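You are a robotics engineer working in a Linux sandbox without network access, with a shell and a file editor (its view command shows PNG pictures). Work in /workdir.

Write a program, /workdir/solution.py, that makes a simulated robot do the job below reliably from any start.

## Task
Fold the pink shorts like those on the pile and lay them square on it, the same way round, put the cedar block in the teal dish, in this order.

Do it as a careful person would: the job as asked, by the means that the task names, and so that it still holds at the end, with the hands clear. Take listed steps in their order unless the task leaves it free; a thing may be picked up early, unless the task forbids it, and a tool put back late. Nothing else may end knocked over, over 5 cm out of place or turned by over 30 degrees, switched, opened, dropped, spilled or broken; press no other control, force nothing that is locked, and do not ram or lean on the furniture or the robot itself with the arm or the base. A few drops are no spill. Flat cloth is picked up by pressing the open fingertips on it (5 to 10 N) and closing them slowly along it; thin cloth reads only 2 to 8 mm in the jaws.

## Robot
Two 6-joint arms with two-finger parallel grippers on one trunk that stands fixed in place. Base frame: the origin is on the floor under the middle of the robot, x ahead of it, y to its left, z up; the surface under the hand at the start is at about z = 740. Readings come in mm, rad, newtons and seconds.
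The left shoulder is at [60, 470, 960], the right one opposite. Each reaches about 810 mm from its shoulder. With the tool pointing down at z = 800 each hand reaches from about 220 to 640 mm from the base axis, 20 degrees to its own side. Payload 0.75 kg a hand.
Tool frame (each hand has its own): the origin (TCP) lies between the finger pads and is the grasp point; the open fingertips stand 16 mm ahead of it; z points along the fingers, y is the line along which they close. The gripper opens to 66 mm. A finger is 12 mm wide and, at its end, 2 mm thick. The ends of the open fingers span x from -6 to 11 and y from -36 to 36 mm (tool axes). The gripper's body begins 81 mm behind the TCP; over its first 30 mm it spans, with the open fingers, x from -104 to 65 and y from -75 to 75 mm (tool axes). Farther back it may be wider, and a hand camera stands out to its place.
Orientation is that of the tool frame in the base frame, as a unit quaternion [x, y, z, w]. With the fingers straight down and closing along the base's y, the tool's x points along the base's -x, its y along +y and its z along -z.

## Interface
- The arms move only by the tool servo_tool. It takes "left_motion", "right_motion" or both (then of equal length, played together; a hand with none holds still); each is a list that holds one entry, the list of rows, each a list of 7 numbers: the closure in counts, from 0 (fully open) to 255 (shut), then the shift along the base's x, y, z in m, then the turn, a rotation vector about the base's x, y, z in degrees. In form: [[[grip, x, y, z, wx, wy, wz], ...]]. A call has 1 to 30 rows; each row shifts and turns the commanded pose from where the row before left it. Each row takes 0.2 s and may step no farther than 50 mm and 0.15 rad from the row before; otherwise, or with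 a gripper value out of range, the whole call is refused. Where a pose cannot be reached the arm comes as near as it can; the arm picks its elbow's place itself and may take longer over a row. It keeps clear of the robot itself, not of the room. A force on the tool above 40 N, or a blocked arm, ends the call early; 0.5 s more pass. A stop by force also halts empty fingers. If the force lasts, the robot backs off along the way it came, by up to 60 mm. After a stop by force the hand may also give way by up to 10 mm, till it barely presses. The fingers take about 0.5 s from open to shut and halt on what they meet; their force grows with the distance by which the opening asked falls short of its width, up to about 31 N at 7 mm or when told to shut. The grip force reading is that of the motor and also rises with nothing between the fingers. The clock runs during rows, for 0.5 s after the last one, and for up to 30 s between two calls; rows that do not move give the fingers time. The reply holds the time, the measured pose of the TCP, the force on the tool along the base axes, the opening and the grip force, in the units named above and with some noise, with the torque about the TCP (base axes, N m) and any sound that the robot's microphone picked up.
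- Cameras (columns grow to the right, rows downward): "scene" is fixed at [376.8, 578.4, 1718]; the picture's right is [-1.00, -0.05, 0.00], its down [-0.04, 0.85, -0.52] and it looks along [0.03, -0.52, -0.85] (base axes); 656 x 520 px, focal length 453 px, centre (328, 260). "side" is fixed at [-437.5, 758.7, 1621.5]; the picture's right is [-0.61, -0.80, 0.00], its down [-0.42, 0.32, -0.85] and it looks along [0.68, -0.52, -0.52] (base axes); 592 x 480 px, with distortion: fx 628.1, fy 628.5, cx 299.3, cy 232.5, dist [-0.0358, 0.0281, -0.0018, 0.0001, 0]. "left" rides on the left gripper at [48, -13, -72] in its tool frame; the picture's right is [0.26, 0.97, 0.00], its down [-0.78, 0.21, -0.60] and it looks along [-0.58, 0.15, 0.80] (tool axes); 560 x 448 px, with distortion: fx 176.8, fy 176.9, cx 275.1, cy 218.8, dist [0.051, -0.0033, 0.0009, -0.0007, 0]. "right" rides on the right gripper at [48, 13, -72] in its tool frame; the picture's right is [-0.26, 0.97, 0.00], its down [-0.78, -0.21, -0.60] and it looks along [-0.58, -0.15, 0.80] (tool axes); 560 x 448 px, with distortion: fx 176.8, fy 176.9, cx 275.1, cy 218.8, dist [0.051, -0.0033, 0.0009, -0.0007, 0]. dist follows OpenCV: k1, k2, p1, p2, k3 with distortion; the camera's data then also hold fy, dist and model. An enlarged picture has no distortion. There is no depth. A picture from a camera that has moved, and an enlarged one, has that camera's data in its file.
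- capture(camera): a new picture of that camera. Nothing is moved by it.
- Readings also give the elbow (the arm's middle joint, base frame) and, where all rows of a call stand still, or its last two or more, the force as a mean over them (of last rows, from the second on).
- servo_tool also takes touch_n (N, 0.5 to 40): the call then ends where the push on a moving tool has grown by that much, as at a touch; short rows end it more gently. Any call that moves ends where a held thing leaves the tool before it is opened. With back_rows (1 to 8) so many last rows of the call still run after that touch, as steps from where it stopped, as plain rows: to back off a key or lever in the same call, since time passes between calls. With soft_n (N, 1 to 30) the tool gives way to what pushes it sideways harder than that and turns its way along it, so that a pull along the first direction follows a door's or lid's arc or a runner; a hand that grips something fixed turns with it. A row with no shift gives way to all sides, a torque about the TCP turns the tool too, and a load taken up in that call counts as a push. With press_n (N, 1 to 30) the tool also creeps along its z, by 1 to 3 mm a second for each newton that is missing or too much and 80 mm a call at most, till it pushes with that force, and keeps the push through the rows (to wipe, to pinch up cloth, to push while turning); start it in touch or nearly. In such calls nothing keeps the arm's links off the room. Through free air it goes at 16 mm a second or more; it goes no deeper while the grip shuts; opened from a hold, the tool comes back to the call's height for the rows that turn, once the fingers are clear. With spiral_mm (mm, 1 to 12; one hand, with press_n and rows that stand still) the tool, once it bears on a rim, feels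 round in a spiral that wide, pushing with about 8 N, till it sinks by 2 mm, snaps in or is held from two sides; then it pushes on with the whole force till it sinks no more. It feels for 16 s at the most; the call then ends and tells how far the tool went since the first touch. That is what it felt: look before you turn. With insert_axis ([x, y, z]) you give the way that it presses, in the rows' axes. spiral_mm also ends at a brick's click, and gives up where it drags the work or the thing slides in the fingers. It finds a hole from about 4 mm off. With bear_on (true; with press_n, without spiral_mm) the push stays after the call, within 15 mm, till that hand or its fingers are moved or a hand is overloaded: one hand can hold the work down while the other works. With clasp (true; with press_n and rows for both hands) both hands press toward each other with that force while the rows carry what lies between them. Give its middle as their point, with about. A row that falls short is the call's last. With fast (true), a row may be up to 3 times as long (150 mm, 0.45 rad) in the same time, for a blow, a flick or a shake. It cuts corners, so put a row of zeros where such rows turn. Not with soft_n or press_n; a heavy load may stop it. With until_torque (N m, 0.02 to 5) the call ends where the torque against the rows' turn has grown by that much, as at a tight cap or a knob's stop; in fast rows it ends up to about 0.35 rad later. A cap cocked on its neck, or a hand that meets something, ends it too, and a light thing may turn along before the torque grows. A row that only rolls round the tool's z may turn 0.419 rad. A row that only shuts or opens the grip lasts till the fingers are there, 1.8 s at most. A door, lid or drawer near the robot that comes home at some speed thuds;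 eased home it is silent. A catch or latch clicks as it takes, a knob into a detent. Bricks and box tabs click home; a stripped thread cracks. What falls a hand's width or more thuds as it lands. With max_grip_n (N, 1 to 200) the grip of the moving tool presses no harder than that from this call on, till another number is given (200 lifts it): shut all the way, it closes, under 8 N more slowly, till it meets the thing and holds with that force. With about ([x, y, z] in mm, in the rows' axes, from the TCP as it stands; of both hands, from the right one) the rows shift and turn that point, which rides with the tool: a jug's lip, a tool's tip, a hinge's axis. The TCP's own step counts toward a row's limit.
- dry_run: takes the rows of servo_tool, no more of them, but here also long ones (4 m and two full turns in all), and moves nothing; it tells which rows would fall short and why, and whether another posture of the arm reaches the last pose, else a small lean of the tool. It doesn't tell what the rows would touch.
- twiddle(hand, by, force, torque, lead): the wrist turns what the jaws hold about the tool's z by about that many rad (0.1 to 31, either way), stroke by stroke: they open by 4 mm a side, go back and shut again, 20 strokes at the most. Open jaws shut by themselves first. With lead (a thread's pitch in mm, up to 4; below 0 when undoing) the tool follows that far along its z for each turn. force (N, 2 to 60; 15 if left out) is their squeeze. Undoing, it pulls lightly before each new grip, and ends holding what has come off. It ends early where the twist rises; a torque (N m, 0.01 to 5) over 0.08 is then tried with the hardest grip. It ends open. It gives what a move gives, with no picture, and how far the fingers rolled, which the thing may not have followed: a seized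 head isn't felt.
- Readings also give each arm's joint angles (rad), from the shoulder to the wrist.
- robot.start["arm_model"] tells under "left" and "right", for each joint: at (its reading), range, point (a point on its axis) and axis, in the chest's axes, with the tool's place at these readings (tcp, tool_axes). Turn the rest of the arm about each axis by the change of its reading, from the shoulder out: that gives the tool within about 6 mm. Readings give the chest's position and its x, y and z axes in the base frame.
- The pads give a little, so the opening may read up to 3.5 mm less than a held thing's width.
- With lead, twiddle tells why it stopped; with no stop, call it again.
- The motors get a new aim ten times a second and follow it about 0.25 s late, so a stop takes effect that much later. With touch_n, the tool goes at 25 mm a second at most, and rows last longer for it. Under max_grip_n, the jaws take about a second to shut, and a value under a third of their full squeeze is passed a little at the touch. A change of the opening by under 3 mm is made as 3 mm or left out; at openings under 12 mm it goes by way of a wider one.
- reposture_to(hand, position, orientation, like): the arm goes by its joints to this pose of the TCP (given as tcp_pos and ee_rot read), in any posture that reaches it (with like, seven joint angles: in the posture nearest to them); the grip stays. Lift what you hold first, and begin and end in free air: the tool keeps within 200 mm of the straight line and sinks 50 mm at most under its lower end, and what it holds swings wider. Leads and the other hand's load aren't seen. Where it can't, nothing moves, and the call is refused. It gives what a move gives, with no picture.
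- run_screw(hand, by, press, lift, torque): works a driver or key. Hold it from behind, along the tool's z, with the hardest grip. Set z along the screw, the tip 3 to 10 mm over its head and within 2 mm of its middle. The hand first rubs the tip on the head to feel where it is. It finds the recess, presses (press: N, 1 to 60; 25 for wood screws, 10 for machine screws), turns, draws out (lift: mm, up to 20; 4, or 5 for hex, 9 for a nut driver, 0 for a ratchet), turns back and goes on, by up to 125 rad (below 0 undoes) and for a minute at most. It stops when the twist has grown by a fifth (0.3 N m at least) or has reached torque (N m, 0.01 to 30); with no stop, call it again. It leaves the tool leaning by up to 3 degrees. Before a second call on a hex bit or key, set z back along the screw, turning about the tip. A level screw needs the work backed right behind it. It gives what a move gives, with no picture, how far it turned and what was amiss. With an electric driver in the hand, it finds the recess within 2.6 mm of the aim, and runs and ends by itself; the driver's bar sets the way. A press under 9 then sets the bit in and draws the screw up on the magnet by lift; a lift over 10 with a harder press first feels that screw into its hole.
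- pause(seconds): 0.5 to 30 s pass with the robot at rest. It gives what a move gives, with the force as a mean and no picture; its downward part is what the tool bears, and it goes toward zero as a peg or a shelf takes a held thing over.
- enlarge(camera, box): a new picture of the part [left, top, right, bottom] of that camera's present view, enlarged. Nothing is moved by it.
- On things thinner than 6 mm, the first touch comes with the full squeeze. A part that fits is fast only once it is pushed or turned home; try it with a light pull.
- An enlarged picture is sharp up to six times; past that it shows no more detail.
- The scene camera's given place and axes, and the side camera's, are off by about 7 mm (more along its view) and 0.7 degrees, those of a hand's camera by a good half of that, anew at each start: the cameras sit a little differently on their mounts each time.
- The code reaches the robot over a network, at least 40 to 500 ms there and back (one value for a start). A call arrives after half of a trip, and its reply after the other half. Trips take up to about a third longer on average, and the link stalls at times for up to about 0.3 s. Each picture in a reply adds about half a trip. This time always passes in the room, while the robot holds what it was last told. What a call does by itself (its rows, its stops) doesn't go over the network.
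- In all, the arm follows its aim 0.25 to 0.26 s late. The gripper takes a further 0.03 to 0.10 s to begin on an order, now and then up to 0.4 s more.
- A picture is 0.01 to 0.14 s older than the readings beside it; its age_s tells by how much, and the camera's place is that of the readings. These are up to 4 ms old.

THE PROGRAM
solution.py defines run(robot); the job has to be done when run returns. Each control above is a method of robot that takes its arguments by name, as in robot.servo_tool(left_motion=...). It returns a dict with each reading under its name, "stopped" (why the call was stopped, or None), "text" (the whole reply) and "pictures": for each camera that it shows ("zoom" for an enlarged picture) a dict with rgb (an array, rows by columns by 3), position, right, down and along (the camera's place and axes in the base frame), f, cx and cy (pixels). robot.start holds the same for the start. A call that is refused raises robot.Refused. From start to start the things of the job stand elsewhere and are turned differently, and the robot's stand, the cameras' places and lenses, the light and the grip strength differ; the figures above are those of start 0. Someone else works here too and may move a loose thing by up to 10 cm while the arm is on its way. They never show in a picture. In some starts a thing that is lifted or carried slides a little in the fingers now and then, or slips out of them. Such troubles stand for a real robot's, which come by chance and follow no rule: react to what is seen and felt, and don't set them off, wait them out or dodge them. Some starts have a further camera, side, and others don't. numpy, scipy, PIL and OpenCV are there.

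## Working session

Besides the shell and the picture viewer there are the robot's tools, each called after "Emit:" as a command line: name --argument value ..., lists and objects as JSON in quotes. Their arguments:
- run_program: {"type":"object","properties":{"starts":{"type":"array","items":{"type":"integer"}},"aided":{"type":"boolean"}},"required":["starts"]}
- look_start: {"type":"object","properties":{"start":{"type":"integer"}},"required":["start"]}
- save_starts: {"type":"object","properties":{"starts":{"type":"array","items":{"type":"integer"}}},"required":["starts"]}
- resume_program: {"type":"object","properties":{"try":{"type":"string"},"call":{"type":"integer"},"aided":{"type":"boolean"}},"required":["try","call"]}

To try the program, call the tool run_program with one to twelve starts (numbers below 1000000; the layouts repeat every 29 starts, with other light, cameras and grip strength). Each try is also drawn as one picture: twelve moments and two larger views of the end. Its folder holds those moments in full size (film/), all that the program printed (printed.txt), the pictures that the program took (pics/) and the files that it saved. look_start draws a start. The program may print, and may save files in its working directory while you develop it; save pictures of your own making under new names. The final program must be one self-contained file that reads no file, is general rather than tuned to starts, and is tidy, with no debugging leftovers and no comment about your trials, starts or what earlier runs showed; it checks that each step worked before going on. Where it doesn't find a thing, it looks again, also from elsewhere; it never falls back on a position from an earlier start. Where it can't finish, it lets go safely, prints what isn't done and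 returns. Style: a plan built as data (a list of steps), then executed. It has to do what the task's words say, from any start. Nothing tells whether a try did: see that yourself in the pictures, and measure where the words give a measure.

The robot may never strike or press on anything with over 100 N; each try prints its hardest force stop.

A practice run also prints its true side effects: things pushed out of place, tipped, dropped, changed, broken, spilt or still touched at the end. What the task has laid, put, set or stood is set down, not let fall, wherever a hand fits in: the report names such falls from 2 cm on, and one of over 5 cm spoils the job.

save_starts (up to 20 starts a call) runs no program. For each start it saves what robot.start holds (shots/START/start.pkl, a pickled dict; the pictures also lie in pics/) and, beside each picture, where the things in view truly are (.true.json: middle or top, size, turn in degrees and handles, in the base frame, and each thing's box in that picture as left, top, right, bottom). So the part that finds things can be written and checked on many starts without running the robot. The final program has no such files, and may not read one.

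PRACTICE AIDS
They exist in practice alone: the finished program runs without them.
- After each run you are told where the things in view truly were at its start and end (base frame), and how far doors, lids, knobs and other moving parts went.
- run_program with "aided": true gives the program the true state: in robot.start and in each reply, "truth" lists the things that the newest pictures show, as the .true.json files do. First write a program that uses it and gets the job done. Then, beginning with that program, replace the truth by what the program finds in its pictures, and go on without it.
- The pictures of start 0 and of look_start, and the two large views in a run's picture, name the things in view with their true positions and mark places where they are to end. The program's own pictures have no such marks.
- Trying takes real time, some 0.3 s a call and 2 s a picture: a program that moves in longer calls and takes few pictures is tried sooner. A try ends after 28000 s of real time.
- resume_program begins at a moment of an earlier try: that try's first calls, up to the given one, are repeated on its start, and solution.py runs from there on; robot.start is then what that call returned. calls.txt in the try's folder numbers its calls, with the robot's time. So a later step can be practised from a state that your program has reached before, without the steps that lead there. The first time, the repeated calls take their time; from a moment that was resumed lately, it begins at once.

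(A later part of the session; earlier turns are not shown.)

```bash
cd /workdir; cat dev/p1.py dev/p2.py
```

```text
from dataclasses import dataclass

import cv2
import numpy as np
from scipy.ndimage import map_coordinates
from scipy.optimize import least_squares
from scipy.spatial.transform import Rotation as Rot

TABLE = 740.0
UP = np.array([0.0, 0.0, 1.0])


def turn(degrees, axis=UP):
    return Rot.from_rotvec(np.radians(degrees) * np.asarray(axis))


def heading(vector):
    return float(np.degrees(np.arctan2(vector[1], vector[0])))


def at_height(point, z):
    return np.array([point[0], point[1], z], float)


@dataclass
class Frame:
    """A place on the table with its own axes: u leads away from the robot, v to the left."""
    x: float
    y: float
    yaw: float

    @property
    def u(self):
        return turn(self.yaw).apply([1.0, 0.0, 0.0])

    @property
    def v(self):
        return turn(self.yaw).apply([0.0, 1.0, 0.0])

    def at(self, u, v, z=TABLE):
        return np.array([self.x, self.y, z]) + np.multiply.outer(u, self.u) + np.multiply.outer(v, self.v)

    def local(self, point):
        return (np.asarray(point)[..., :2] - [self.x, self.y]) @ np.array([self.u[:2], self.v[:2]]).T


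# ---------------------------------------------------------------- pictures

# Hues are (log red/green, log blue/green), taken against that of the bare table.
WOOD_HUE = np.array([0.13, -0.27])
HUES = {"table": (0.0, 0.0), "pink": (0.35, 0.35), "blue": (-0.32, 0.47), "teal": (-0.62, 0.26),
        "cedar": (0.37, 0.0), "yellow": (0.12, -0.6), "robot": (-0.12, 0.25)}
LABEL = {name: index for index, name in enumerate(HUES)}


class Picture:
    """A picture with every pixel sorted by hue, and the camera that took it.

    A camera's error is a rotation vector in degrees and a shift in mm, both in its own axes.
    """

    def __init__(self, camera, data, error):
        self.camera = camera
        self.place = np.array(data["position"], float)
        self.axes = np.array([data["right"], data["down"], data["along"]], float).T
        self.focus = np.array([data["f"], data.get("fy", data["f"])])
        self.centre = np.array([data["cx"], data["cy"]])
        self.lens = data.get("dist", [0.0] * 5)
        self.error = np.array(error, float)
        self.tones = np.log(cv2.GaussianBlur(data["rgb"].astype(np.float32), (0, 0), 0.8) + 8)
        self.labels = self.sort_pixels()

    def pixels(self, points, error=None):
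        error = self.error if error is None else error
        local = ((points - self.place) @ self.axes - error[3:]) @ Rot.from_rotvec(error[:3], degrees=True).as_matrix()
        x, y = np.moveaxis(local[..., :2] / np.maximum(local[..., 2:], 1.0), -1, 0)
        k1, k2, p1, p2, k3 = self.lens
        r2 = np.minimum(x * x + y * y, 5.0)
        gain = 1 + r2 * (k1 + r2 * (k2 + r2 * k3))
        bent = [x * gain + 2 * p1 * x * y + p2 * (r2 + 2 * x * x), y * gain + p1 * (r2 + 2 * y * y) + 2 * p2 * x * y]
        return np.stack(bent, -1) * self.focus + self.centre

    @staticmethod
    def sample(image, pixels, outside):
        return map_coordinates(image, [pixels[..., 1], pixels[..., 0]], order=0, cval=outside)

    def labels_at(self, pixels):
        return self.sample(self.labels, pixels, LABEL["robot"])

    def sort_pixels(self):
        red, green, blue = np.moveaxis(self.tones, -1, 0)
        hue = np.stack([red - green, blue - green], -1)
        x, y = np.mgrid[200:800:8, -560:560:8]
        top = self.pixels(np.stack([x, y, np.full_like(x, TABLE)], -1).reshape(-1, 3))
        seen = np.stack([self.sample(plane, top, np.nan) for plane in (hue[..., 0], hue[..., 1], green)], -1)
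        wood = np.append(WOOD_HUE, np.log(170.0))
        for _ in range(3):
            like = (np.linalg.norm(seen[:, :2] - wood[:2], axis=1) < 0.15) & (seen[:, 2] > wood[2] - 0.6)
            if like.sum() > 50:
                wood = np.median(seen[like], axis=0)
        apart = np.linalg.norm(hue[..., None, :] - wood[:2] - np.array(list(HUES.values())), axis=-1)
        labels = apart.argmin(-1).astype(np.uint8)
        dim = np.isin(labels, (LABEL["table"], LABEL["yellow"])) & (green < wood[2] - 0.62)
        labels[dim | (np.max([red, green, blue], axis=0) < wood[2] - 1.35)] = LABEL["robot"]
        return labels

    def true_place(self, point):
        """Where a point that rides with the camera truly is, given where the readings put it."""
        local = Rot.from_rotvec(self.error[:3], degrees=True).apply((point - self.place) @ self.axes)
        return self.place + self.axes @ (local + self.error[3:])


# ---------------------------------------------------------------- finding things

@dataclass
class Shape:
    """An outline in a thing's own frame: its corners (u, v, height) run clockwise, its sides reach down to foot.

    Each bend is a function that gives the shift of the points for one unit of a further parameter.
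    """
    colour: str
    corners: np.ndarray
    foot: float
    yaws: range
    bends: tuple = ()
    usual: tuple = ()

    def __post_init__(self):
        self.corners = np.array(self.corners, float)
        self.top = TABLE + self.corners[:, 2].max()
        points, normals = [], []
        for a, b in zip(self.corners, np.roll(self.corners, -1, axis=0)):
            count = max(1, int(np.linalg.norm(b - a) / 5))
            points += [a + (b - a) * (i + 0.5) / count for i in range(count)]
            normals += [np.cross(UP, b - a) / np.hypot(*(b - a)[:2])] * count
        self.points, self.normals = np.array(points), np.array(normals)

    def place(self, pose, points):
        """Own points (u, v, height) in the base frame; pose is x, y, yaw and the amounts of the bends."""
        points = np.array(points, float)
        u, v = own = points.T[:2]
        for amount, bend in zip(pose[3:], self.bends):
            du, dv = bend(*own)
            u, v = u + amount * du, v + amount * dv
        return Frame(*pose[:3]).at(u, v) + np.multiply.outer(points.T[2], UP)

    def edges(self, pose, eye):
        """The points and normals of the silhouette as seen from eye."""
        points, normals = self.place(pose, self.points), turn(pose[2]).apply(self.normals)
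        facing = np.clip(((eye - points) * normals).sum(1) / 20, 0, 1)
        points[:, 2] += facing * (TABLE + self.foot - points[:, 2])
        return points, normals


def evidence(pictures, points, colour):
    """For each point: 1 where all cameras that see it show this colour, -1 where none does, 0 where it is hidden."""
    labels = np.array([picture.labels_at(picture.pixels(points)) for picture in pictures])
    views = (labels != LABEL["robot"]).sum(0)
    return ((2 * (labels == LABEL[colour]).sum(0) - views) / np.maximum(views, 1)).astype(np.float32)


def pink_extent(pictures, frame, us, vs, z):
    """The last of the vs up to which the strip over us is pink."""
    points = frame.at(*np.meshgrid(us, vs), z)
    return vs[np.cumsum(evidence(pictures, points, "pink").mean(1)).argmax()]


def find_slit(picture, frame):
    """How far to the left of the frame's origin a thin line runs through the cloth along u, or None."""
    us, vs = np.arange(-40.0, 41.0, 2.0), np.arange(-42.0, 43.0)
    best = (0.02, None)
    for slant in np.arange(-0.12, 0.13, 0.03):
        u, v = np.meshgrid(us, vs)
        pixels = picture.pixels(frame.at(u, v + slant * u, TABLE + 4)).astype(np.float32)
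        tones = cv2.remap(picture.tones, pixels[..., 0], pixels[..., 1], cv2.INTER_LINEAR)
        left, middle, right = tones[16:], tones[8:-8], tones[:-16]
        apart = np.linalg.norm(middle - (left + right) / 2, axis=-1) - np.linalg.norm(left - right, axis=-1) / 2
        score = np.median(apart, axis=1)
        if score.max() > best[0]:
            best = (score.max(), vs[8 + score.argmax()])
    note("slit", best[0] * 100, best[1] if best[1] is not None else 999)
    return best[1]


def rough_pose(shape, pictures, near=None):
    """The best match of the filled outline with the table seen from above, and its share of a full match."""
    size = np.linalg.norm(shape.corners[:, :2], axis=1).max()
    cell = 5.0 if size > 100 else 2.5
    x, y = np.mgrid[50:900:cell, -850:700:cell]
    seen = evidence(pictures, np.stack([x, y, np.full_like(x, shape.top)], -1), shape.colour)
    allowed = np.hypot(x - near[0], y - near[1]) < near[2] if near else x > 0
    half = int(size / cell) + 6
    bent = list(shape.usual) or [0.0] * len(shape.bends)
    best = (-2.0, None)
    for yaw in shape.yaws:
        corners = shape.place([0, 0, yaw, *bent], shape.corners)[:, 1::-1] / cell + half
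        inside = cv2.fillPoly(np.zeros((2 * half + 1,) * 2, np.float32), [corners.round().astype(np.int32)], 1)
        kernel = 2 * inside - cv2.dilate(inside, np.ones((9, 9)))
        match = cv2.filter2D(seen, -1, kernel / np.abs(kernel).sum(), borderType=cv2.BORDER_CONSTANT)
        index = np.unravel_index(np.where(allowed, match, -1).argmax(), match.shape)
        if match[index] > best[0]:
            best = (match[index], [x[index], y[index], yaw, *bent])
    return np.array(best[1]), best[0]


def edge_hits(picture, shape, pose, window):
    """For each point of the outline, the nearest pixel on its normal, within window mm, where the colour ends."""
    points, normals = shape.edges(pose, picture.place)
    origin = picture.pixels(points)
    along = picture.pixels(points + np.cross(normals, UP)) - origin
    out = along[:, ::-1] * [1, -1]
    out /= np.linalg.norm(out, axis=1, keepdims=True) + 1e-9
    outward = ((picture.pixels(points + normals) - origin) * out).sum(1)
    out *= np.sign(outward)[:, None]
    steps = np.arange(-70, 70, 0.5)
    labels = picture.labels_at(origin[:, None] + steps[:, None] * out[:, None])
    own, hidden = labels == LABEL[shape.colour], labels == LABEL["robot"]
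    ends = own[:, :-12] & own[:, 4:-8] & ~own[:, 5:-7] & ~own[:, 12:] & ~hidden[:, 12:]
    offsets = steps[4:-8] + 0.25
    away = np.where(ends, np.abs(offsets), np.inf)
    found = away.min(1) < np.maximum(window * np.abs(outward), 2.0)
    return found, (origin + offsets[away.argmin(1)][:, None] * out)[found], out[found], np.abs(outward)[found]


def fit_outline(shape, pose, pictures, doubts, windows):
    """Fit the pose and each camera's error to the edges. Returns the pose and the share of the outline that was met."""
    size, expected = len(pose), [picture.error.copy() for picture in pictures]
    spread = np.concatenate([np.repeat(doubt, 3) for doubt in doubts])
    state = np.concatenate([pose, np.zeros(len(spread))])
    loose = np.array([200.0, 200.0, 45.0] + [20.0] * len(shape.bends))
    for window in windows:
        hits = [edge_hits(picture, shape, state[:size], window) for picture in pictures]

        def misses(guess):
            parts = [(guess[:size] - pose) / loose, guess[size:] / spread]
            for i, (picture, (found, pixels, out, scale)) in enumerate(zip(pictures, hits)):
                points = shape.edges(guess[:size], picture.place)[0][found]
                error = expected[i] + guess[size + 6 * i:size + 6 * i + 6]
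                miss = ((picture.pixels(points, error) - pixels) * out).sum(1) / np.hypot(1.0, scale * window / 5)
                parts.append(0.4 * np.sign(miss) * np.sqrt(np.log1p(miss * miss)))
            return np.concatenate(parts)

        state = least_squares(misses, state, x_scale=np.concatenate([np.ones(size), spread]), max_nfev=12).x
        for i, picture in enumerate(pictures):
            picture.error = expected[i] + state[size + 6 * i:size + 6 * i + 6]
    return state[:size], np.any([hit[0] for hit in hits], axis=0).mean()


def raised(corners, height):
    return np.column_stack([corners, np.broadcast_to(height, len(corners))])


def rectangle(length, width, height):
    return raised(np.array([(-1, -1), (-1, 1), (1, 1), (1, -1)]) * [length / 2, width / 2], height)


# The shorts' frame has its origin in the middle of the waistband; the legs lie toward -u.
LENGTH = 480.0
LEFT_HALF = np.array([(0, 36), (0, 317), (172, 301), (192, 286), (220, 285), (262, 277), (325, 258), (398, 224),
                      (441, 199), (480, 197)], float) - [LENGTH, 0]
RIGHT_HALF = LEFT_HALF[::-1] * [1, -1]
CROTCH = np.array([(160, -20), (176, -16), (187, -9), (192, 0), (187, 9), (176, 16), (160, 20)], float) - [LENGTH, 0]
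FLAT = raised(np.vstack([LEFT_HALF, RIGHT_HALF, CROTCH]), 5)

SHORTS = Shape("pink", FLAT, 3, range(-30, 31, 3))
JOINED = Shape("pink", raised(np.vstack([LEFT_HALF, RIGHT_HALF]), 5), 3, range(-30, 31, 3), usual=(42, 0, 0, 0), bends=(
    lambda u, v: (-np.abs(v) / LENGTH, np.sign(v) * u / LENGTH),       # the halves swing in about the waistband
    lambda u, v: (0 * u, np.sign(v) * np.minimum(u / 192 + 1.5, 0)),   # the legs shear inward
    lambda u, v: (0 * u, (u / LENGTH) ** 2),                           # the whole is bowed sideways
    lambda u, v: (v / 317, 0 * u)))                                    # one half lies ahead of the other
HALVED = Shape("pink", raised(np.vstack([RIGHT_HALF[:-1], [(-LENGTH, -30), (0, 0)]]), 11), 3, range(-30, 31, 3), bends=(
    lambda u, v: (0 * u, (v > -35) * (1 + u / LENGTH)),                # the fold's edge at the waistband
    lambda u, v: (0 * u, (v > -35) * -u / LENGTH)))                    # and at the hem
PILE_SIZE, PILE_TOP = np.array([278.0, 317.0]), TABLE + 32
PILE = Shape("blue", [(-135, -120, 28), (-135, 152, 32), (134, 152, 32), (134, -36, 32), (95, -39, 30), (63, -58, 26),
                      (63, -135, 20), (50, -138, 20), (50, -151, 18), (-67, -137, 20)], 17, range(-30, 31, 3))
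PACKET = Shape("pink", [(-139, -125, 48), (-139, 148, 52), (136, 148, 50), (136, -50, 44), (95, -52, 44), (50, -78, 42),
                        (45, -152, 40), (-60, -142, 42)], 33, range(-30, 31, 3))
BLOCK = Shape("cedar", rectangle(55, 36, 22), 0, range(-90, 90, 6))
DISH = Shape("teal", rectangle(108, 108, 22), 12, range(-45, 45, 6))


# ---------------------------------------------------------------- arms

LEFT, RIGHT = HANDS = ("left", "right")
SHOULDER = {LEFT: np.array([60.0, 470.0, 960.0]), RIGHT: np.array([60.0, -470.0, 960.0])}
UPPER_ARM, FOREARM, WRIST_TO_TIP, TCP_TO_TIP, OPEN = 305.8, 300.0, 215.7, 16.0, 66.0


def attitude(yaw=0.0, lean=0.0):
    """Fingers down and closing across the heading yaw, their tips leaning toward it."""
    return turn(yaw) * turn(-lean, [0.0, 1.0, 0.0]) * Rot.from_quat([0, 1, 0, 0])


def room(hand, tip, tools):
    """How far, in mm or their like, the arm stays from its limits for each tool attitude (as matrices)."""
    def dot(a, b):
        return (a * b).sum(-1)

    along = tools[..., 2]
    wrist = tip - WRIST_TO_TIP * along - SHOULDER[hand]
    span, swing = np.linalg.norm(wrist, axis=-1), np.arctan2(wrist[..., 1], wrist[..., 0])
    spread = np.clip((UPPER_ARM ** 2 + span ** 2 - FOREARM ** 2) / (2 * UPPER_ARM * span), -1, 1)
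    drop = np.arccos(wrist[..., 2] / span) - np.arccos(spread)
    elbow = UPPER_ARM * np.stack([np.sin(drop) * np.cos(swing), np.sin(drop) * np.sin(swing), np.cos(drop)], -1)
    forearm = (wrist - elbow) / np.linalg.norm(wrist - elbow, axis=-1, keepdims=True)
    side = np.stack([-np.sin(swing), np.cos(swing), 0 * swing], -1)
    bend = np.arccos(np.clip(dot(forearm, along), -1, 1))
    twist = np.arctan2(dot(along, side), dot(along, np.cross(side, forearm)))
    hinge = np.cross(forearm, along)
    roll = np.arctan2(dot(np.cross(hinge, tools[..., 1]), along), dot(hinge, tools[..., 1]))
    return np.min([585 - span, (1.4 - drop) * 300, (2.1 - bend) * 200, (bend - 0.15) * 200,
                   (1.9 - np.abs(twist)) * 100, (2.9 - np.abs(roll)) * 100], axis=0)


def within_reach(hand, tip, tool, cheap, dear, ratio=3.0, limits=(60, 45)):
    """The attitude tool, turned as little as it takes to reach tip: rather about the axis cheap than about dear."""
    a, b = np.mgrid[-limits[0]:limits[0] + 1:2.0, -limits[1]:limits[1] + 1:1.5].reshape(2, -1)
    tools = Rot.from_rotvec(np.outer(b, dear), degrees=True) * Rot.from_rotvec(np.outer(a, cheap), degrees=True) * tool
    return tools[np.argmin(np.hypot(a, ratio * b) + 10 * np.maximum(0, 8 - room(hand, tip, tools.as_matrix())))]


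class Arms:
    """Moves the fingertips. A waypoint maps hands to (tip, attitude) or (tip, attitude, opening)."""

    def __init__(self, robot):
        self.robot, self.reading = robot, robot.start
        self.skew = {hand: Rot.identity() for hand in HANDS}    # true attitude = read attitude * skew
        self.offset = {hand: np.zeros(3) for hand in HANDS}     # true tip = read tip + offset
        self.opening = {hand: OPEN for hand in HANDS}
        self.sent = {hand: self.read(hand) for hand in HANDS}

    def read(self, hand):
        tool = Rot.from_quat(self.reading[hand + "_ee_rot"])
        return self.reading[hand + "_tcp_pos"] + tool.apply(TCP_TO_TIP * UP), tool

    def tip(self, hand):
        return self.read(hand)[0] + self.offset[hand]

    def aim(self, hand):
        return self.sent[hand][0] + self.offset[hand], self.sent[hand][1] * self.skew[hand]

    def width(self, hand):
        return self.reading[hand + "_grip_width"]

    def shifted(self, hands, shift):
        return {hand: (self.aim(hand)[0] + shift, self.aim(hand)[1]) for hand in hands}

    def states(self, way, step):
        """The commanded tip, attitude and opening of each hand, row by row."""
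        now = {hand: (*self.sent[hand], self.opening[hand]) for hand in HANDS if any(hand in point for point in way)}
        for point in way:
            goal = dict(now)
            for hand, (tip, tool, *opening) in point.items():
                goal[hand] = (tip - self.offset[hand], tool * self.skew[hand].inv(), (*opening, now[hand][2])[0])
            turns = {hand: (goal[hand][1] * now[hand][1].inv()).as_rotvec() for hand in now}
            count = int(np.ceil(max(1, *(np.linalg.norm(goal[hand][0] - now[hand][0]) / step for hand in now),
                                    *(np.linalg.norm(turns[hand]) / 0.14 for hand in now))))
            for share in np.arange(1, count + 1) / count:
                yield {hand: (tip + share * (goal[hand][0] - tip), Rot.from_rotvec(share * turns[hand]) * tool,
                              opening + share * (goal[hand][2] - opening)) for hand, (tip, tool, opening) in now.items()}
            now = goal

    def move(self, *way, step=46.0, **options):
        """Go through the waypoints. Returns whether the hands got to the last one."""
        states = list(self.states(way, step))
        for first in range(0, len(states), 30):
            rows = {hand: [] for hand in states[0]}
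            for state in states[first:first + 30]:
                for hand, (tip, tool, opening) in state.items():
                    last_tip, last_tool = self.sent[hand]
                    shift = tip - last_tip - tool.apply(TCP_TO_TIP * UP) + last_tool.apply(TCP_TO_TIP * UP)
                    rows[hand].append([float(np.clip(255 * (1 - opening / OPEN), 0, 255)), *(shift / 1000).tolist(),
                                       *(tool * last_tool.inv()).as_rotvec(degrees=True).tolist()])
                    self.sent[hand], self.opening[hand] = (tip, tool), opening
            self.reading = self.robot.servo_tool(**{hand + "_motion": [rows[hand]] for hand in rows}, **options)
            if self.reading["stopped"] or "out of reach" in self.reading["text"]:
                self.sent.update({hand: self.read(hand) for hand in rows})
                return False
        return True

    def grip(self, hands, opening, **options):
        return self.move({hand: (*self.aim(hand), opening) for hand in hands}, **options)

    def settle(self, point):
        """Take out most of what the soft joints trail sideways behind this waypoint; returns it so corrected."""
        return {hand: (tip + 0.8 * (tip - self.tip(hand)) * [1, 1, 0], *rest) for hand, (tip, *rest) in point.items()}

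    def press(self, spots, depth=10.0):
        """Come down on the spots (waypoints for the fingertips) and bear on them."""
        def above(point, height):
            return {hand: (tip + (height + heel(tool)) * UP, tool, *rest) for hand, (tip, tool, *rest) in point.items()}

        def heel(tool):
            return max(tool.apply([-11.0, 0.0, 0.0])[2], tool.apply([6.0, 0.0, 0.0])[2])

        if not self.move(above(spots, 50), above(spots, 12)):
            return False
        spots = self.settle(spots)
        return self.move(above(spots, 3), above(spots, -depth / 2), above(spots, -depth))

    def shut(self, hands, rows=1, force=28.0, shifts={}):
        start = {hand: (*self.aim(hand), self.opening[hand]) for hand in hands}
        if not self.move(*({hand: (tip + share * shifts.get(hand, 0), tool, (1 - share) * opening) for hand, (tip, tool, opening) in start.items()}
                           for share in np.arange(1, rows + 1) / rows), max_grip_n=force):
            self.grip(hands, 0.0, max_grip_n=force)


class Eyes:
    """Finds things. The first survey learns each camera's error; each later one tells where the fingertips truly are."""

    def __init__(self, robot, arms):
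        self.robot, self.arms = robot, arms
        self.fixed = [camera for camera in ("scene", "side") if camera in robot.start["pictures"]]
        self.errors, self.pictures = {}, []

    def look(self, hands):
        return [Picture(camera, self.robot.capture(camera=camera)["pictures"][camera], self.errors.get(camera, np.zeros(6)))
                for camera in (*hands, *self.fixed)]

    def calibrate(self, shape):
        pictures = self.look(HANDS)
        doubts = [(3.0, 5.0) if picture.camera in HANDS else (0.5, 5.0) for picture in pictures]
        pose, share = fit_outline(shape, rough_pose(shape, pictures)[0], pictures, doubts, (45, 30, 18, 10, 7))
        if share < 0.7:
            return None
        for picture in pictures:
            self.errors[picture.camera] = picture.error
        self.correct_hands(pictures)
        return pose

    def correct_hands(self, pictures):
        for picture in pictures:
            if picture.camera in HANDS:
                tip, tool = self.arms.read(picture.camera)
                self.arms.offset[picture.camera] = (picture.true_place(tip) - tip) * [1, 1, 0]
                self.arms.skew[picture.camera] = Rot.from_rotvec(tool.inv().apply(picture.axes @ picture.error[:3]), degrees=True)

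    def find(self, shape, pictures, near=None, least=0.5):
        """The pose of the shape in these pictures, or None."""
        pose, match = rough_pose(shape, pictures, near)
        doubts = [(0.8, 4.0) if picture.camera in HANDS else (0.1, 1.0) for picture in pictures]
        windows = (40, 25, 14, 8) if shape.bends else (20, 12, 7)
        pose, share = fit_outline(shape, pose, pictures, doubts, windows)
        note("find", shape, pose, match, share, pictures)
        return pose if match > 0.2 and share >= least else None

    def sight(self, shape, hands, near=None, least=0.5):
        """Find the shape, and learn from it where these hands truly are in their present posture."""
        self.pictures = self.look(hands)
        pose = self.find(shape, self.pictures, near, least)
        if pose is not None:
            self.correct_hands(self.pictures)
        return pose


def note(*args):
    pass
```

```bash
cd /workdir; python3 dev/sum.py 019 'w!hrn' 33 3 7 28 37 26 10 19 23 0 5 21
```

```text
0 | 28:l5.5r4.1  retreat [36 27]; HALVED [[213,-82,755],[186,-67,741],[664,31,742],[686,44,755]] [665,227,743] 775.0  shove [ 304.8 -411.4   -1.6] way [ 87.2 154.8   8.6] u -60; 50:r0.0 | 70:l8.8r8.4 71:l7.7r7.8 RES [[165,-306,2],[207,-295,13],[224,-186,1],[276,-176,9],[265,0,3]] 52.0 pile [373,-265] 8.0  shove [ 367.3 -259.9    8.1] way [ -62.5 -151.5   -9.7] u 100; 88:r0.0
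3 | 28:l4.6r3.5  retreat [36 36]; HALVED [[207,-69,773],[190,-60,742],[666,29,742],[687,38,757]] [673,225,746] 774.0  shove [ 3.510e+02 -4.178e+02 -2.000e-01] way [ 41.  164.8   7.2] u -29; 50:r0.0 | 70:l6.2r6.2 78:l5.5r6.0 RES [[109,-299,1],[150,-296,10],[225,-199,2],[257,-197,14],[273,-16,6]] 53.0 pile [396,-266] 5.0  shove [ 388.6 -262.8    3.8] way [ -37.6 -155.    -3.9] u 58; 88:r0.0
5 | 28:l6.8r6.5 29:l6.5r4.2  retreat [36 48]; HALVED [[194,-67,758],[195,-72,742],[625,67,741],[675,25,755]] [673,212,747] 783.0  shove [ 300.8 -413.8    0.7] way [ 91.2 163.8   6.3] u -63; 50:r0.0 | 70:l14.1r14.4 71:l8.0r12.9 75:l7.2r12.9 78:l8.0r7.2 RES [[169,-301,1],[183,-306,13],[238,-205,1],[279,-207,10],[263,-21,6]] 60.0 pile [369,-267] 11.0  shove [ 358.8 -262.1   12. ] way [ -58.  -151.7  -11.3] u 100; 88:r0.0 <107 take_block:767  row 1 (right hand): the force on the tool passed its limit at 40 N (t>
7 | 28:l4.3r2.9  retreat [ 9 42]; HALVED [[192,-81,746],[281,113,741],[695,79,743],[654,43,751]] [638,237,758] 779.0  shove [ 370.5 -444.8    4.8] way [10.8 97.4  1.1] u -28; 50:r0.6  shove [ 375.3 -362.6    6. ] way [ 16.7 112.6   1. ] u -39; | 77:l8.1r11.8 78:l6.3r9.4 82:l6.3r8.7 RES [[207,-320,-6],[250,29,-23],[345,-156,-27],[291,-230,10],[303,-38,37]] 50.0 pile [381,-266] 8.0  shove [ 384.7 -267.7    7.1] way [ -14.2 -177.1   -2.3] u 37; 95:r0.0
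10 | 28:l4.2r3.6  retreat [33 48]; HALVED [[208,-72,781],[197,-47,774],[643,6,741],[677,48,751]] [657,196,742] 783.0  shove [ 408.1 -549.1    4.5] way [ -8.1 149.6   1.2] u -2; 50:r0.0  shove [ 408.4 -413.9    3.7] way [-16.4 163.9   3.3] u 11; <77 shut:404  row 4 (left hand): the held thing left the tool> | 78:l9.9r9.0 79:l9.0r8.7 RES [[146,-317,1],[174,-292,2],[225,-239,1],[297,-205,-14],[285,-64,-8]] 46.0 pile [399,-250] 6.0  shove [ 394.8 -249.7    5.5] way [   6.7 -149.7   -0.5] u 9; 96:r0.0  shove [ 418.9 -396.3    2.8] way [ -10.7 -152.8    1.7] u 17;
19 <28 shut:404  row 4 (right hand): the held thing left the tool> | 29:l4.6r3.1  retreat [ 3 42]; HALVED [[225,-71,742],[291,122,741],[721,63,743],[685,63,758]] [668,246,743] 775.0  shove [ 394.6 -549.3    6.6] way [ -1.3 149.7   0.2] u -17; 51:r0.0  shove [ 397.8 -405.3    4.6] way [ -5.8 155.3   2.4] u -3; | 78:l0.0r0.0 PRINT Not done: empty
21 | 28:l4.9r3.9  retreat [21 33]; <38 halve:570 left hand , : row 14 (row 14: the arm can't take that pose from this posture; short by 7.> HALVED [[198,-106,752],[178,-73,741],[652,-12,742],[680,-4,753]] [672,182,745] 775.0  shove [ 339.5 -454.    10.2] way [ 52.5 184.2  -3.2] u -84; 50:r0.0 | 70:l8.8r8.1 71:l7.3r7.3 75:l7.0r3.1 78:l7.8r3.1 RES [[195,-306,3],[195,-35,1],[262,-49,1],[297,-193,-15],[309,-10,24]] 52.0 pile [382,-285] 7.0  shove [ 380.9 -279.3    8.3] way [ -41.4 -174.7    1.9] u 63; 88:r0.0 115:r8.1
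23 | 28:l3.2r3.8  retreat [27 33]; HALVED [[182,-77,756],[148,-42,747],[634,-46,742],[669,-14,753]] [669,148,741] 768.0  shove [ 371.1 -542.5   -4.6] way [ 10.5 139.9   5.8] u 14; 50:r0.0  shove [ 388.4 -408.4   -0.5] way [  3.6 145.7   7.5] u 13; <77 shut:404  row 4 (left hand): the held thing left the tool> | 78:l7.5r8.5 83:l7.2r7.8 RES [[112,-263,1],[172,-118,1],[270,-103,1],[295,-166,-11],[247,1,-2]] 54.0 pile [400,-272] 7.0  shove [ 393.1 -272.9    6.5] way [ -11.  -134.8   -5.5] u 45; 96:r0.0  shove [ 392.2 -409.8    4.5] way [ -21.1 -132.7   -9.1] u 61;
26 | 28:l6.0r4.6 29:l5.0r4.3  retreat [36 33]; HALVED [[197,-91,753],[179,-62,738],[652,41,741],[669,43,752]] [647,232,747] 768.0  shove [ 412.6 -485.8    0.6] way [-10.3 112.4   3.2] u 23; 50:r0.0  shove [ 406.3 -370.2    4. ] way [-14.3 109.2   3. ] u 19; <77 shut:404  row 5 (right hand): the held thing left the tool> | 78:l9.1r7.5 83:l6.0r7.0 <88 cross_fold:686 left hand , : row 1 (row 1: the arm is stretched; short by 0.0 mm and 0.052 rad)> RES [[172,-315,2],[204,-296,9],[240,-218,2],[291,-221,-18],[302,-35,-18]] 40.0 pile [398,-269] 6.0  shove [ 401.1 -268.3    5.4] way [   5.7 -108.8   -2.4] u 15; 96:r0.0  shove [ 414.8 -377.1    3.7] way [  -2.3 -108.7   -3.1] u 24; <127 set_block:779  row 1 (right hand): the force on the tool passed its limit at 40 N (t>
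28 | 28:l6.2r4.3  retreat [48 51]; 36:l5.1r3.9 HALVED [[194,-57,755],[201,-59,742],[676,42,742],[670,32,763]] [668,225,754] 781.0  shove [ 398.7 -470.8   -1.4] way [ -3.3 110.4   4.2] u 22; 50:r0.0  shove [ 400.2 -371.6    1.7] way [ -8.2 121.6   5.3] u 21; | 77:l8.6r7.4 78:l8.2r6.6 82:l7.4r6.6 RES [[143,-306,2],[143,-323,2],[251,-175,1],[282,-187,11],[282,5,12]] 43.0 pile [400,-265] 7.0  shove [ 393.9 -263.3    6.2] way [   2.4 -103.7   -3.8] u 27; 95:r0.0  shove [ 401.5 -380.2    5.1] way [ -2.9 -90.6  -6.5] u 47;
33 | 28:l6.2r4.4 29:l5.5r4.1  retreat [42 24]; 36:l4.6r4.4 HALVED [[205,-73,768],[191,-62,741],[658,46,741],[683,36,756]] [666,231,752] 779.0  shove [ 403.4 -410.3    1.2] way [-11.4 152.2   5.8] u 20; 50:r0.0 | 70:l5.8r9.4 74:l5.3r7.8 78:l4.6r8.1 RES [[87,-260,1],[144,53,-31],[252,25,-31],[260,-170,13],[300,-42,50]] 65.0 pile [400,-265] 7.0  shove [ 395.8 -261.8    6.5] way [   7.6 -148.4   -5.3] u 21; 88:r0.0 106:r8.3
37 | 28:l5.2r4.0  retreat [33 45]; HALVED [[213,-72,742],[174,-51,743],[608,77,741],[669,41,753]] [660,225,748] 772.0  shove [ 332.4 -502.2   -5.3] way [ 29.8 122.3   6.2] u -8; 50:r0.0  shove [ 360.9 -391.5    0.7] way [ 31.1 133.9   6.3] u -26; | 77:l7.9r10.1 78:l7.7r6.4 RES [[92,-313,2],[164,-294,14],[228,-190,1],[282,-196,4],[285,-16,9]] 41.0 pile [379,-274] 9.0  shove [ 377.9 -276.9    7.9] way [ -22.8 -112.6   -6.6] u 78; 95:r0.0  shove [ 359.7 -390.6    3. ] way [ -27.4 -111.6   -8.4] u 75;
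```

```bash
cd /workdir; cat dev/mv.py | head -70; python3 dev/mv.py half 4 400 019 halved 33 3 7 28 37 26 10 19 23 0 5 21
```

```text
import sys,glob,cv2,json,numpy as np
sys.path.insert(0,'/workdir/dev')
from geo import *
import sol
# usage: mv.py view cols width run tags [starts]   view: scene/side/left/right (raw), top (scene from above), htop (right cam from above), ltop
view,cols,W,run,tags=sys.argv[1],int(sys.argv[2]),int(sys.argv[3]),sys.argv[4],sys.argv[5].split(','); ims=[]
ds=sorted(glob.glob(f'/workdir/runs/{run}_start*'),key=lambda f:int(f.split('start')[1]))
cam={'top':'scene','half':'scene','pack':'right','spack':'scene','ltop':'left','rtop':'right'}.get(view,view)
for d in ds:
    s=d.split('start')[1]
    if len(sys.argv)>6 and s not in sys.argv[6:]: continue
    L=open(d+'/log.txt').read().split('\n'); st=json.load(open(d+'/state.json')); caps=[int(l.split()[0]) for l in open(d+'/calls.txt') if 'capture' in l or 'enlarge' in l]; al=[f for f in sorted(glob.glob(f'{d}/pics/*.png')) if '/000_' not in f]; fs=[(n,f) for n,f in zip(caps,al) if f.endswith(cam+'.png')]
    for tag in tags:
        n=int(tag) if tag.isdigit() else next((int(l.split()[2]) for l in L[::-1] if l.startswith(f' SNAP {tag} ')),None)
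        if n is None: continue
        f=[f for k,f in fs if k<=n][-1]; p=load(f); im=p['rgb']; P=sol.Picture(cam,p,st['errors'][cam])
        def rect(F,u,v,z,s):
            U,V=np.meshgrid(np.arange(*u,-s),np.arange(*v,-s),indexing='ij'); uv=P.pixels(F.at(U,V,z)).astype(np.float32)
            return cv2.remap(p['rgb'],uv[...,0],uv[...,1],cv2.INTER_CUBIC)
        if view in('top','ltop','rtop'): im=grid(rect(sol.Frame(0,0,0),(800,120),(480,-560),746,1.5),(120,800),(-560,480),1.5)
        elif view=='half': im=grid(rect(sol.Frame(0,0,0),(740,140),(300,-180),748,1),(140,740),(-180,300),1)
        elif view in('pack','spack'):
            t=[l for l in L if l.startswith(f' RESULT {tag} ')][-1].split(); im=rect(sol.Frame(*json.loads(t[-2]),float(t[-1])),(200,-200),(220,-220),783,.8); cv2.rectangle(im,(77,76),(473,424),(0,255,0),1)
        elif cam in('scene','side'):
            uv=project(p,np.array([[x,y,z] for x in(170,720) for y in(-480,330) for z in(740,950)]))
            lo=np.maximum(np.nanmin(uv,0),0).astype(int); hi=np.minimum(np.nanmax(uv,0),im.shape[1::-1]).astype(int); im=im[lo[1]:hi[1],lo[0]:hi[0]]
        H=int(W*(0.8 if view in('scene','side','left','right') else im.shape[0]/im.shape[1])); k=min(W/im.shape[1],H/im.shape[0])
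        im=cv2.resize(im,None,fx=k,fy=k,interpolation=cv2.INTER_AREA if k<1 else cv2.INTER_CUBIC); o=np.zeros((H,W,3),np.uint8); o[:im.shape[0],:im.shape[1]]=im[:H,:W]
        cv2.putText(o,f'{s} {tag}',(4,H-6),0,0.55,(0,255,0),2); ims.append(o)
while len(ims)%cols: ims.append(ims[0]*0)
cv2.imwrite('/workdir/dev/v.png',np.vstack([np.hstack(ims[i:i+cols]) for i in range(0,len(ims),cols)])[...,::-1])
```

View /workdir/dev/v.png

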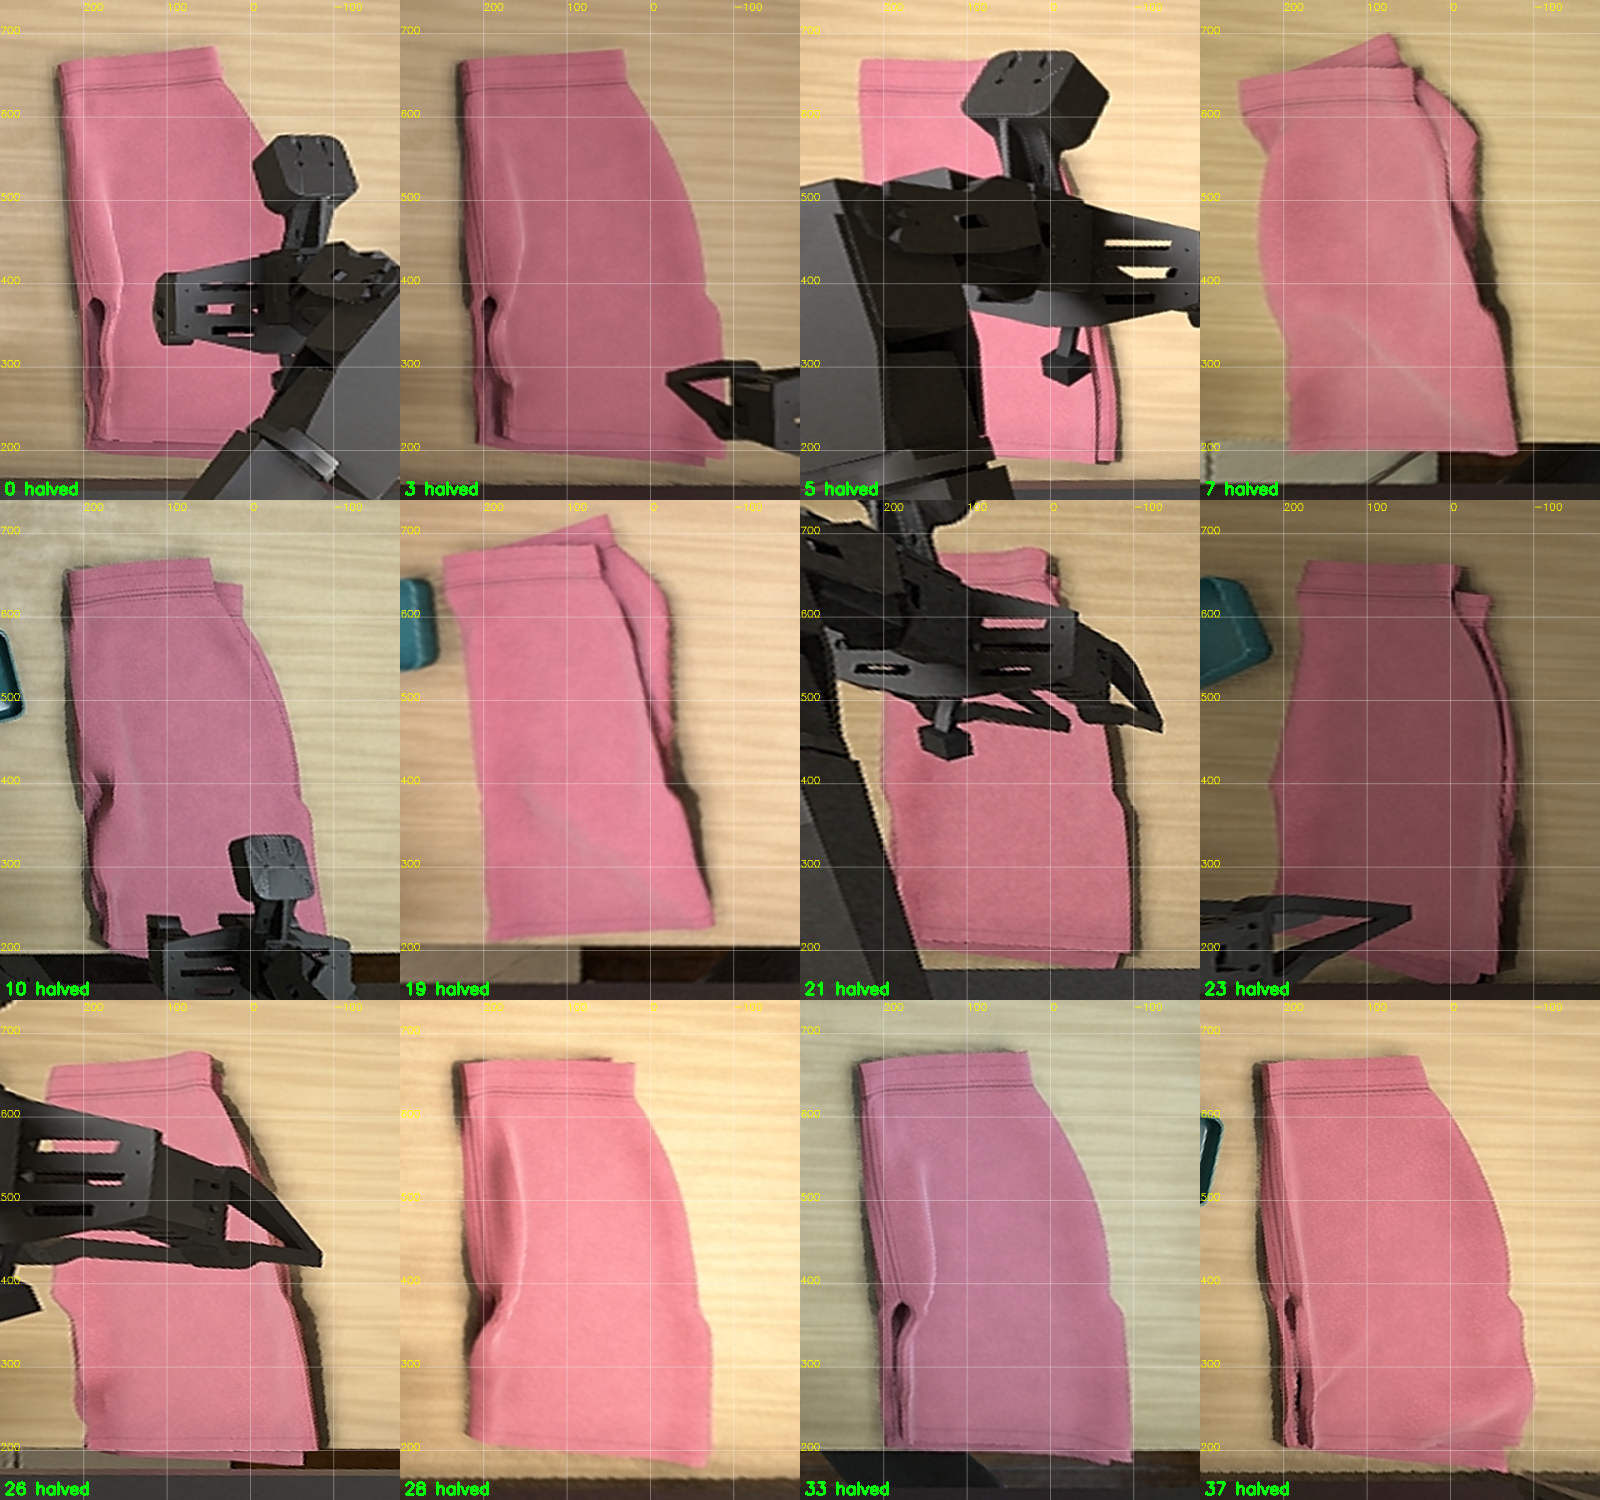

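```bash
cd /workdir; python3 dev/mv.py pack 4 400 019 end 33 3 7 28 37 26 10 19 23 0 5 21
```

```text
(no output)
```

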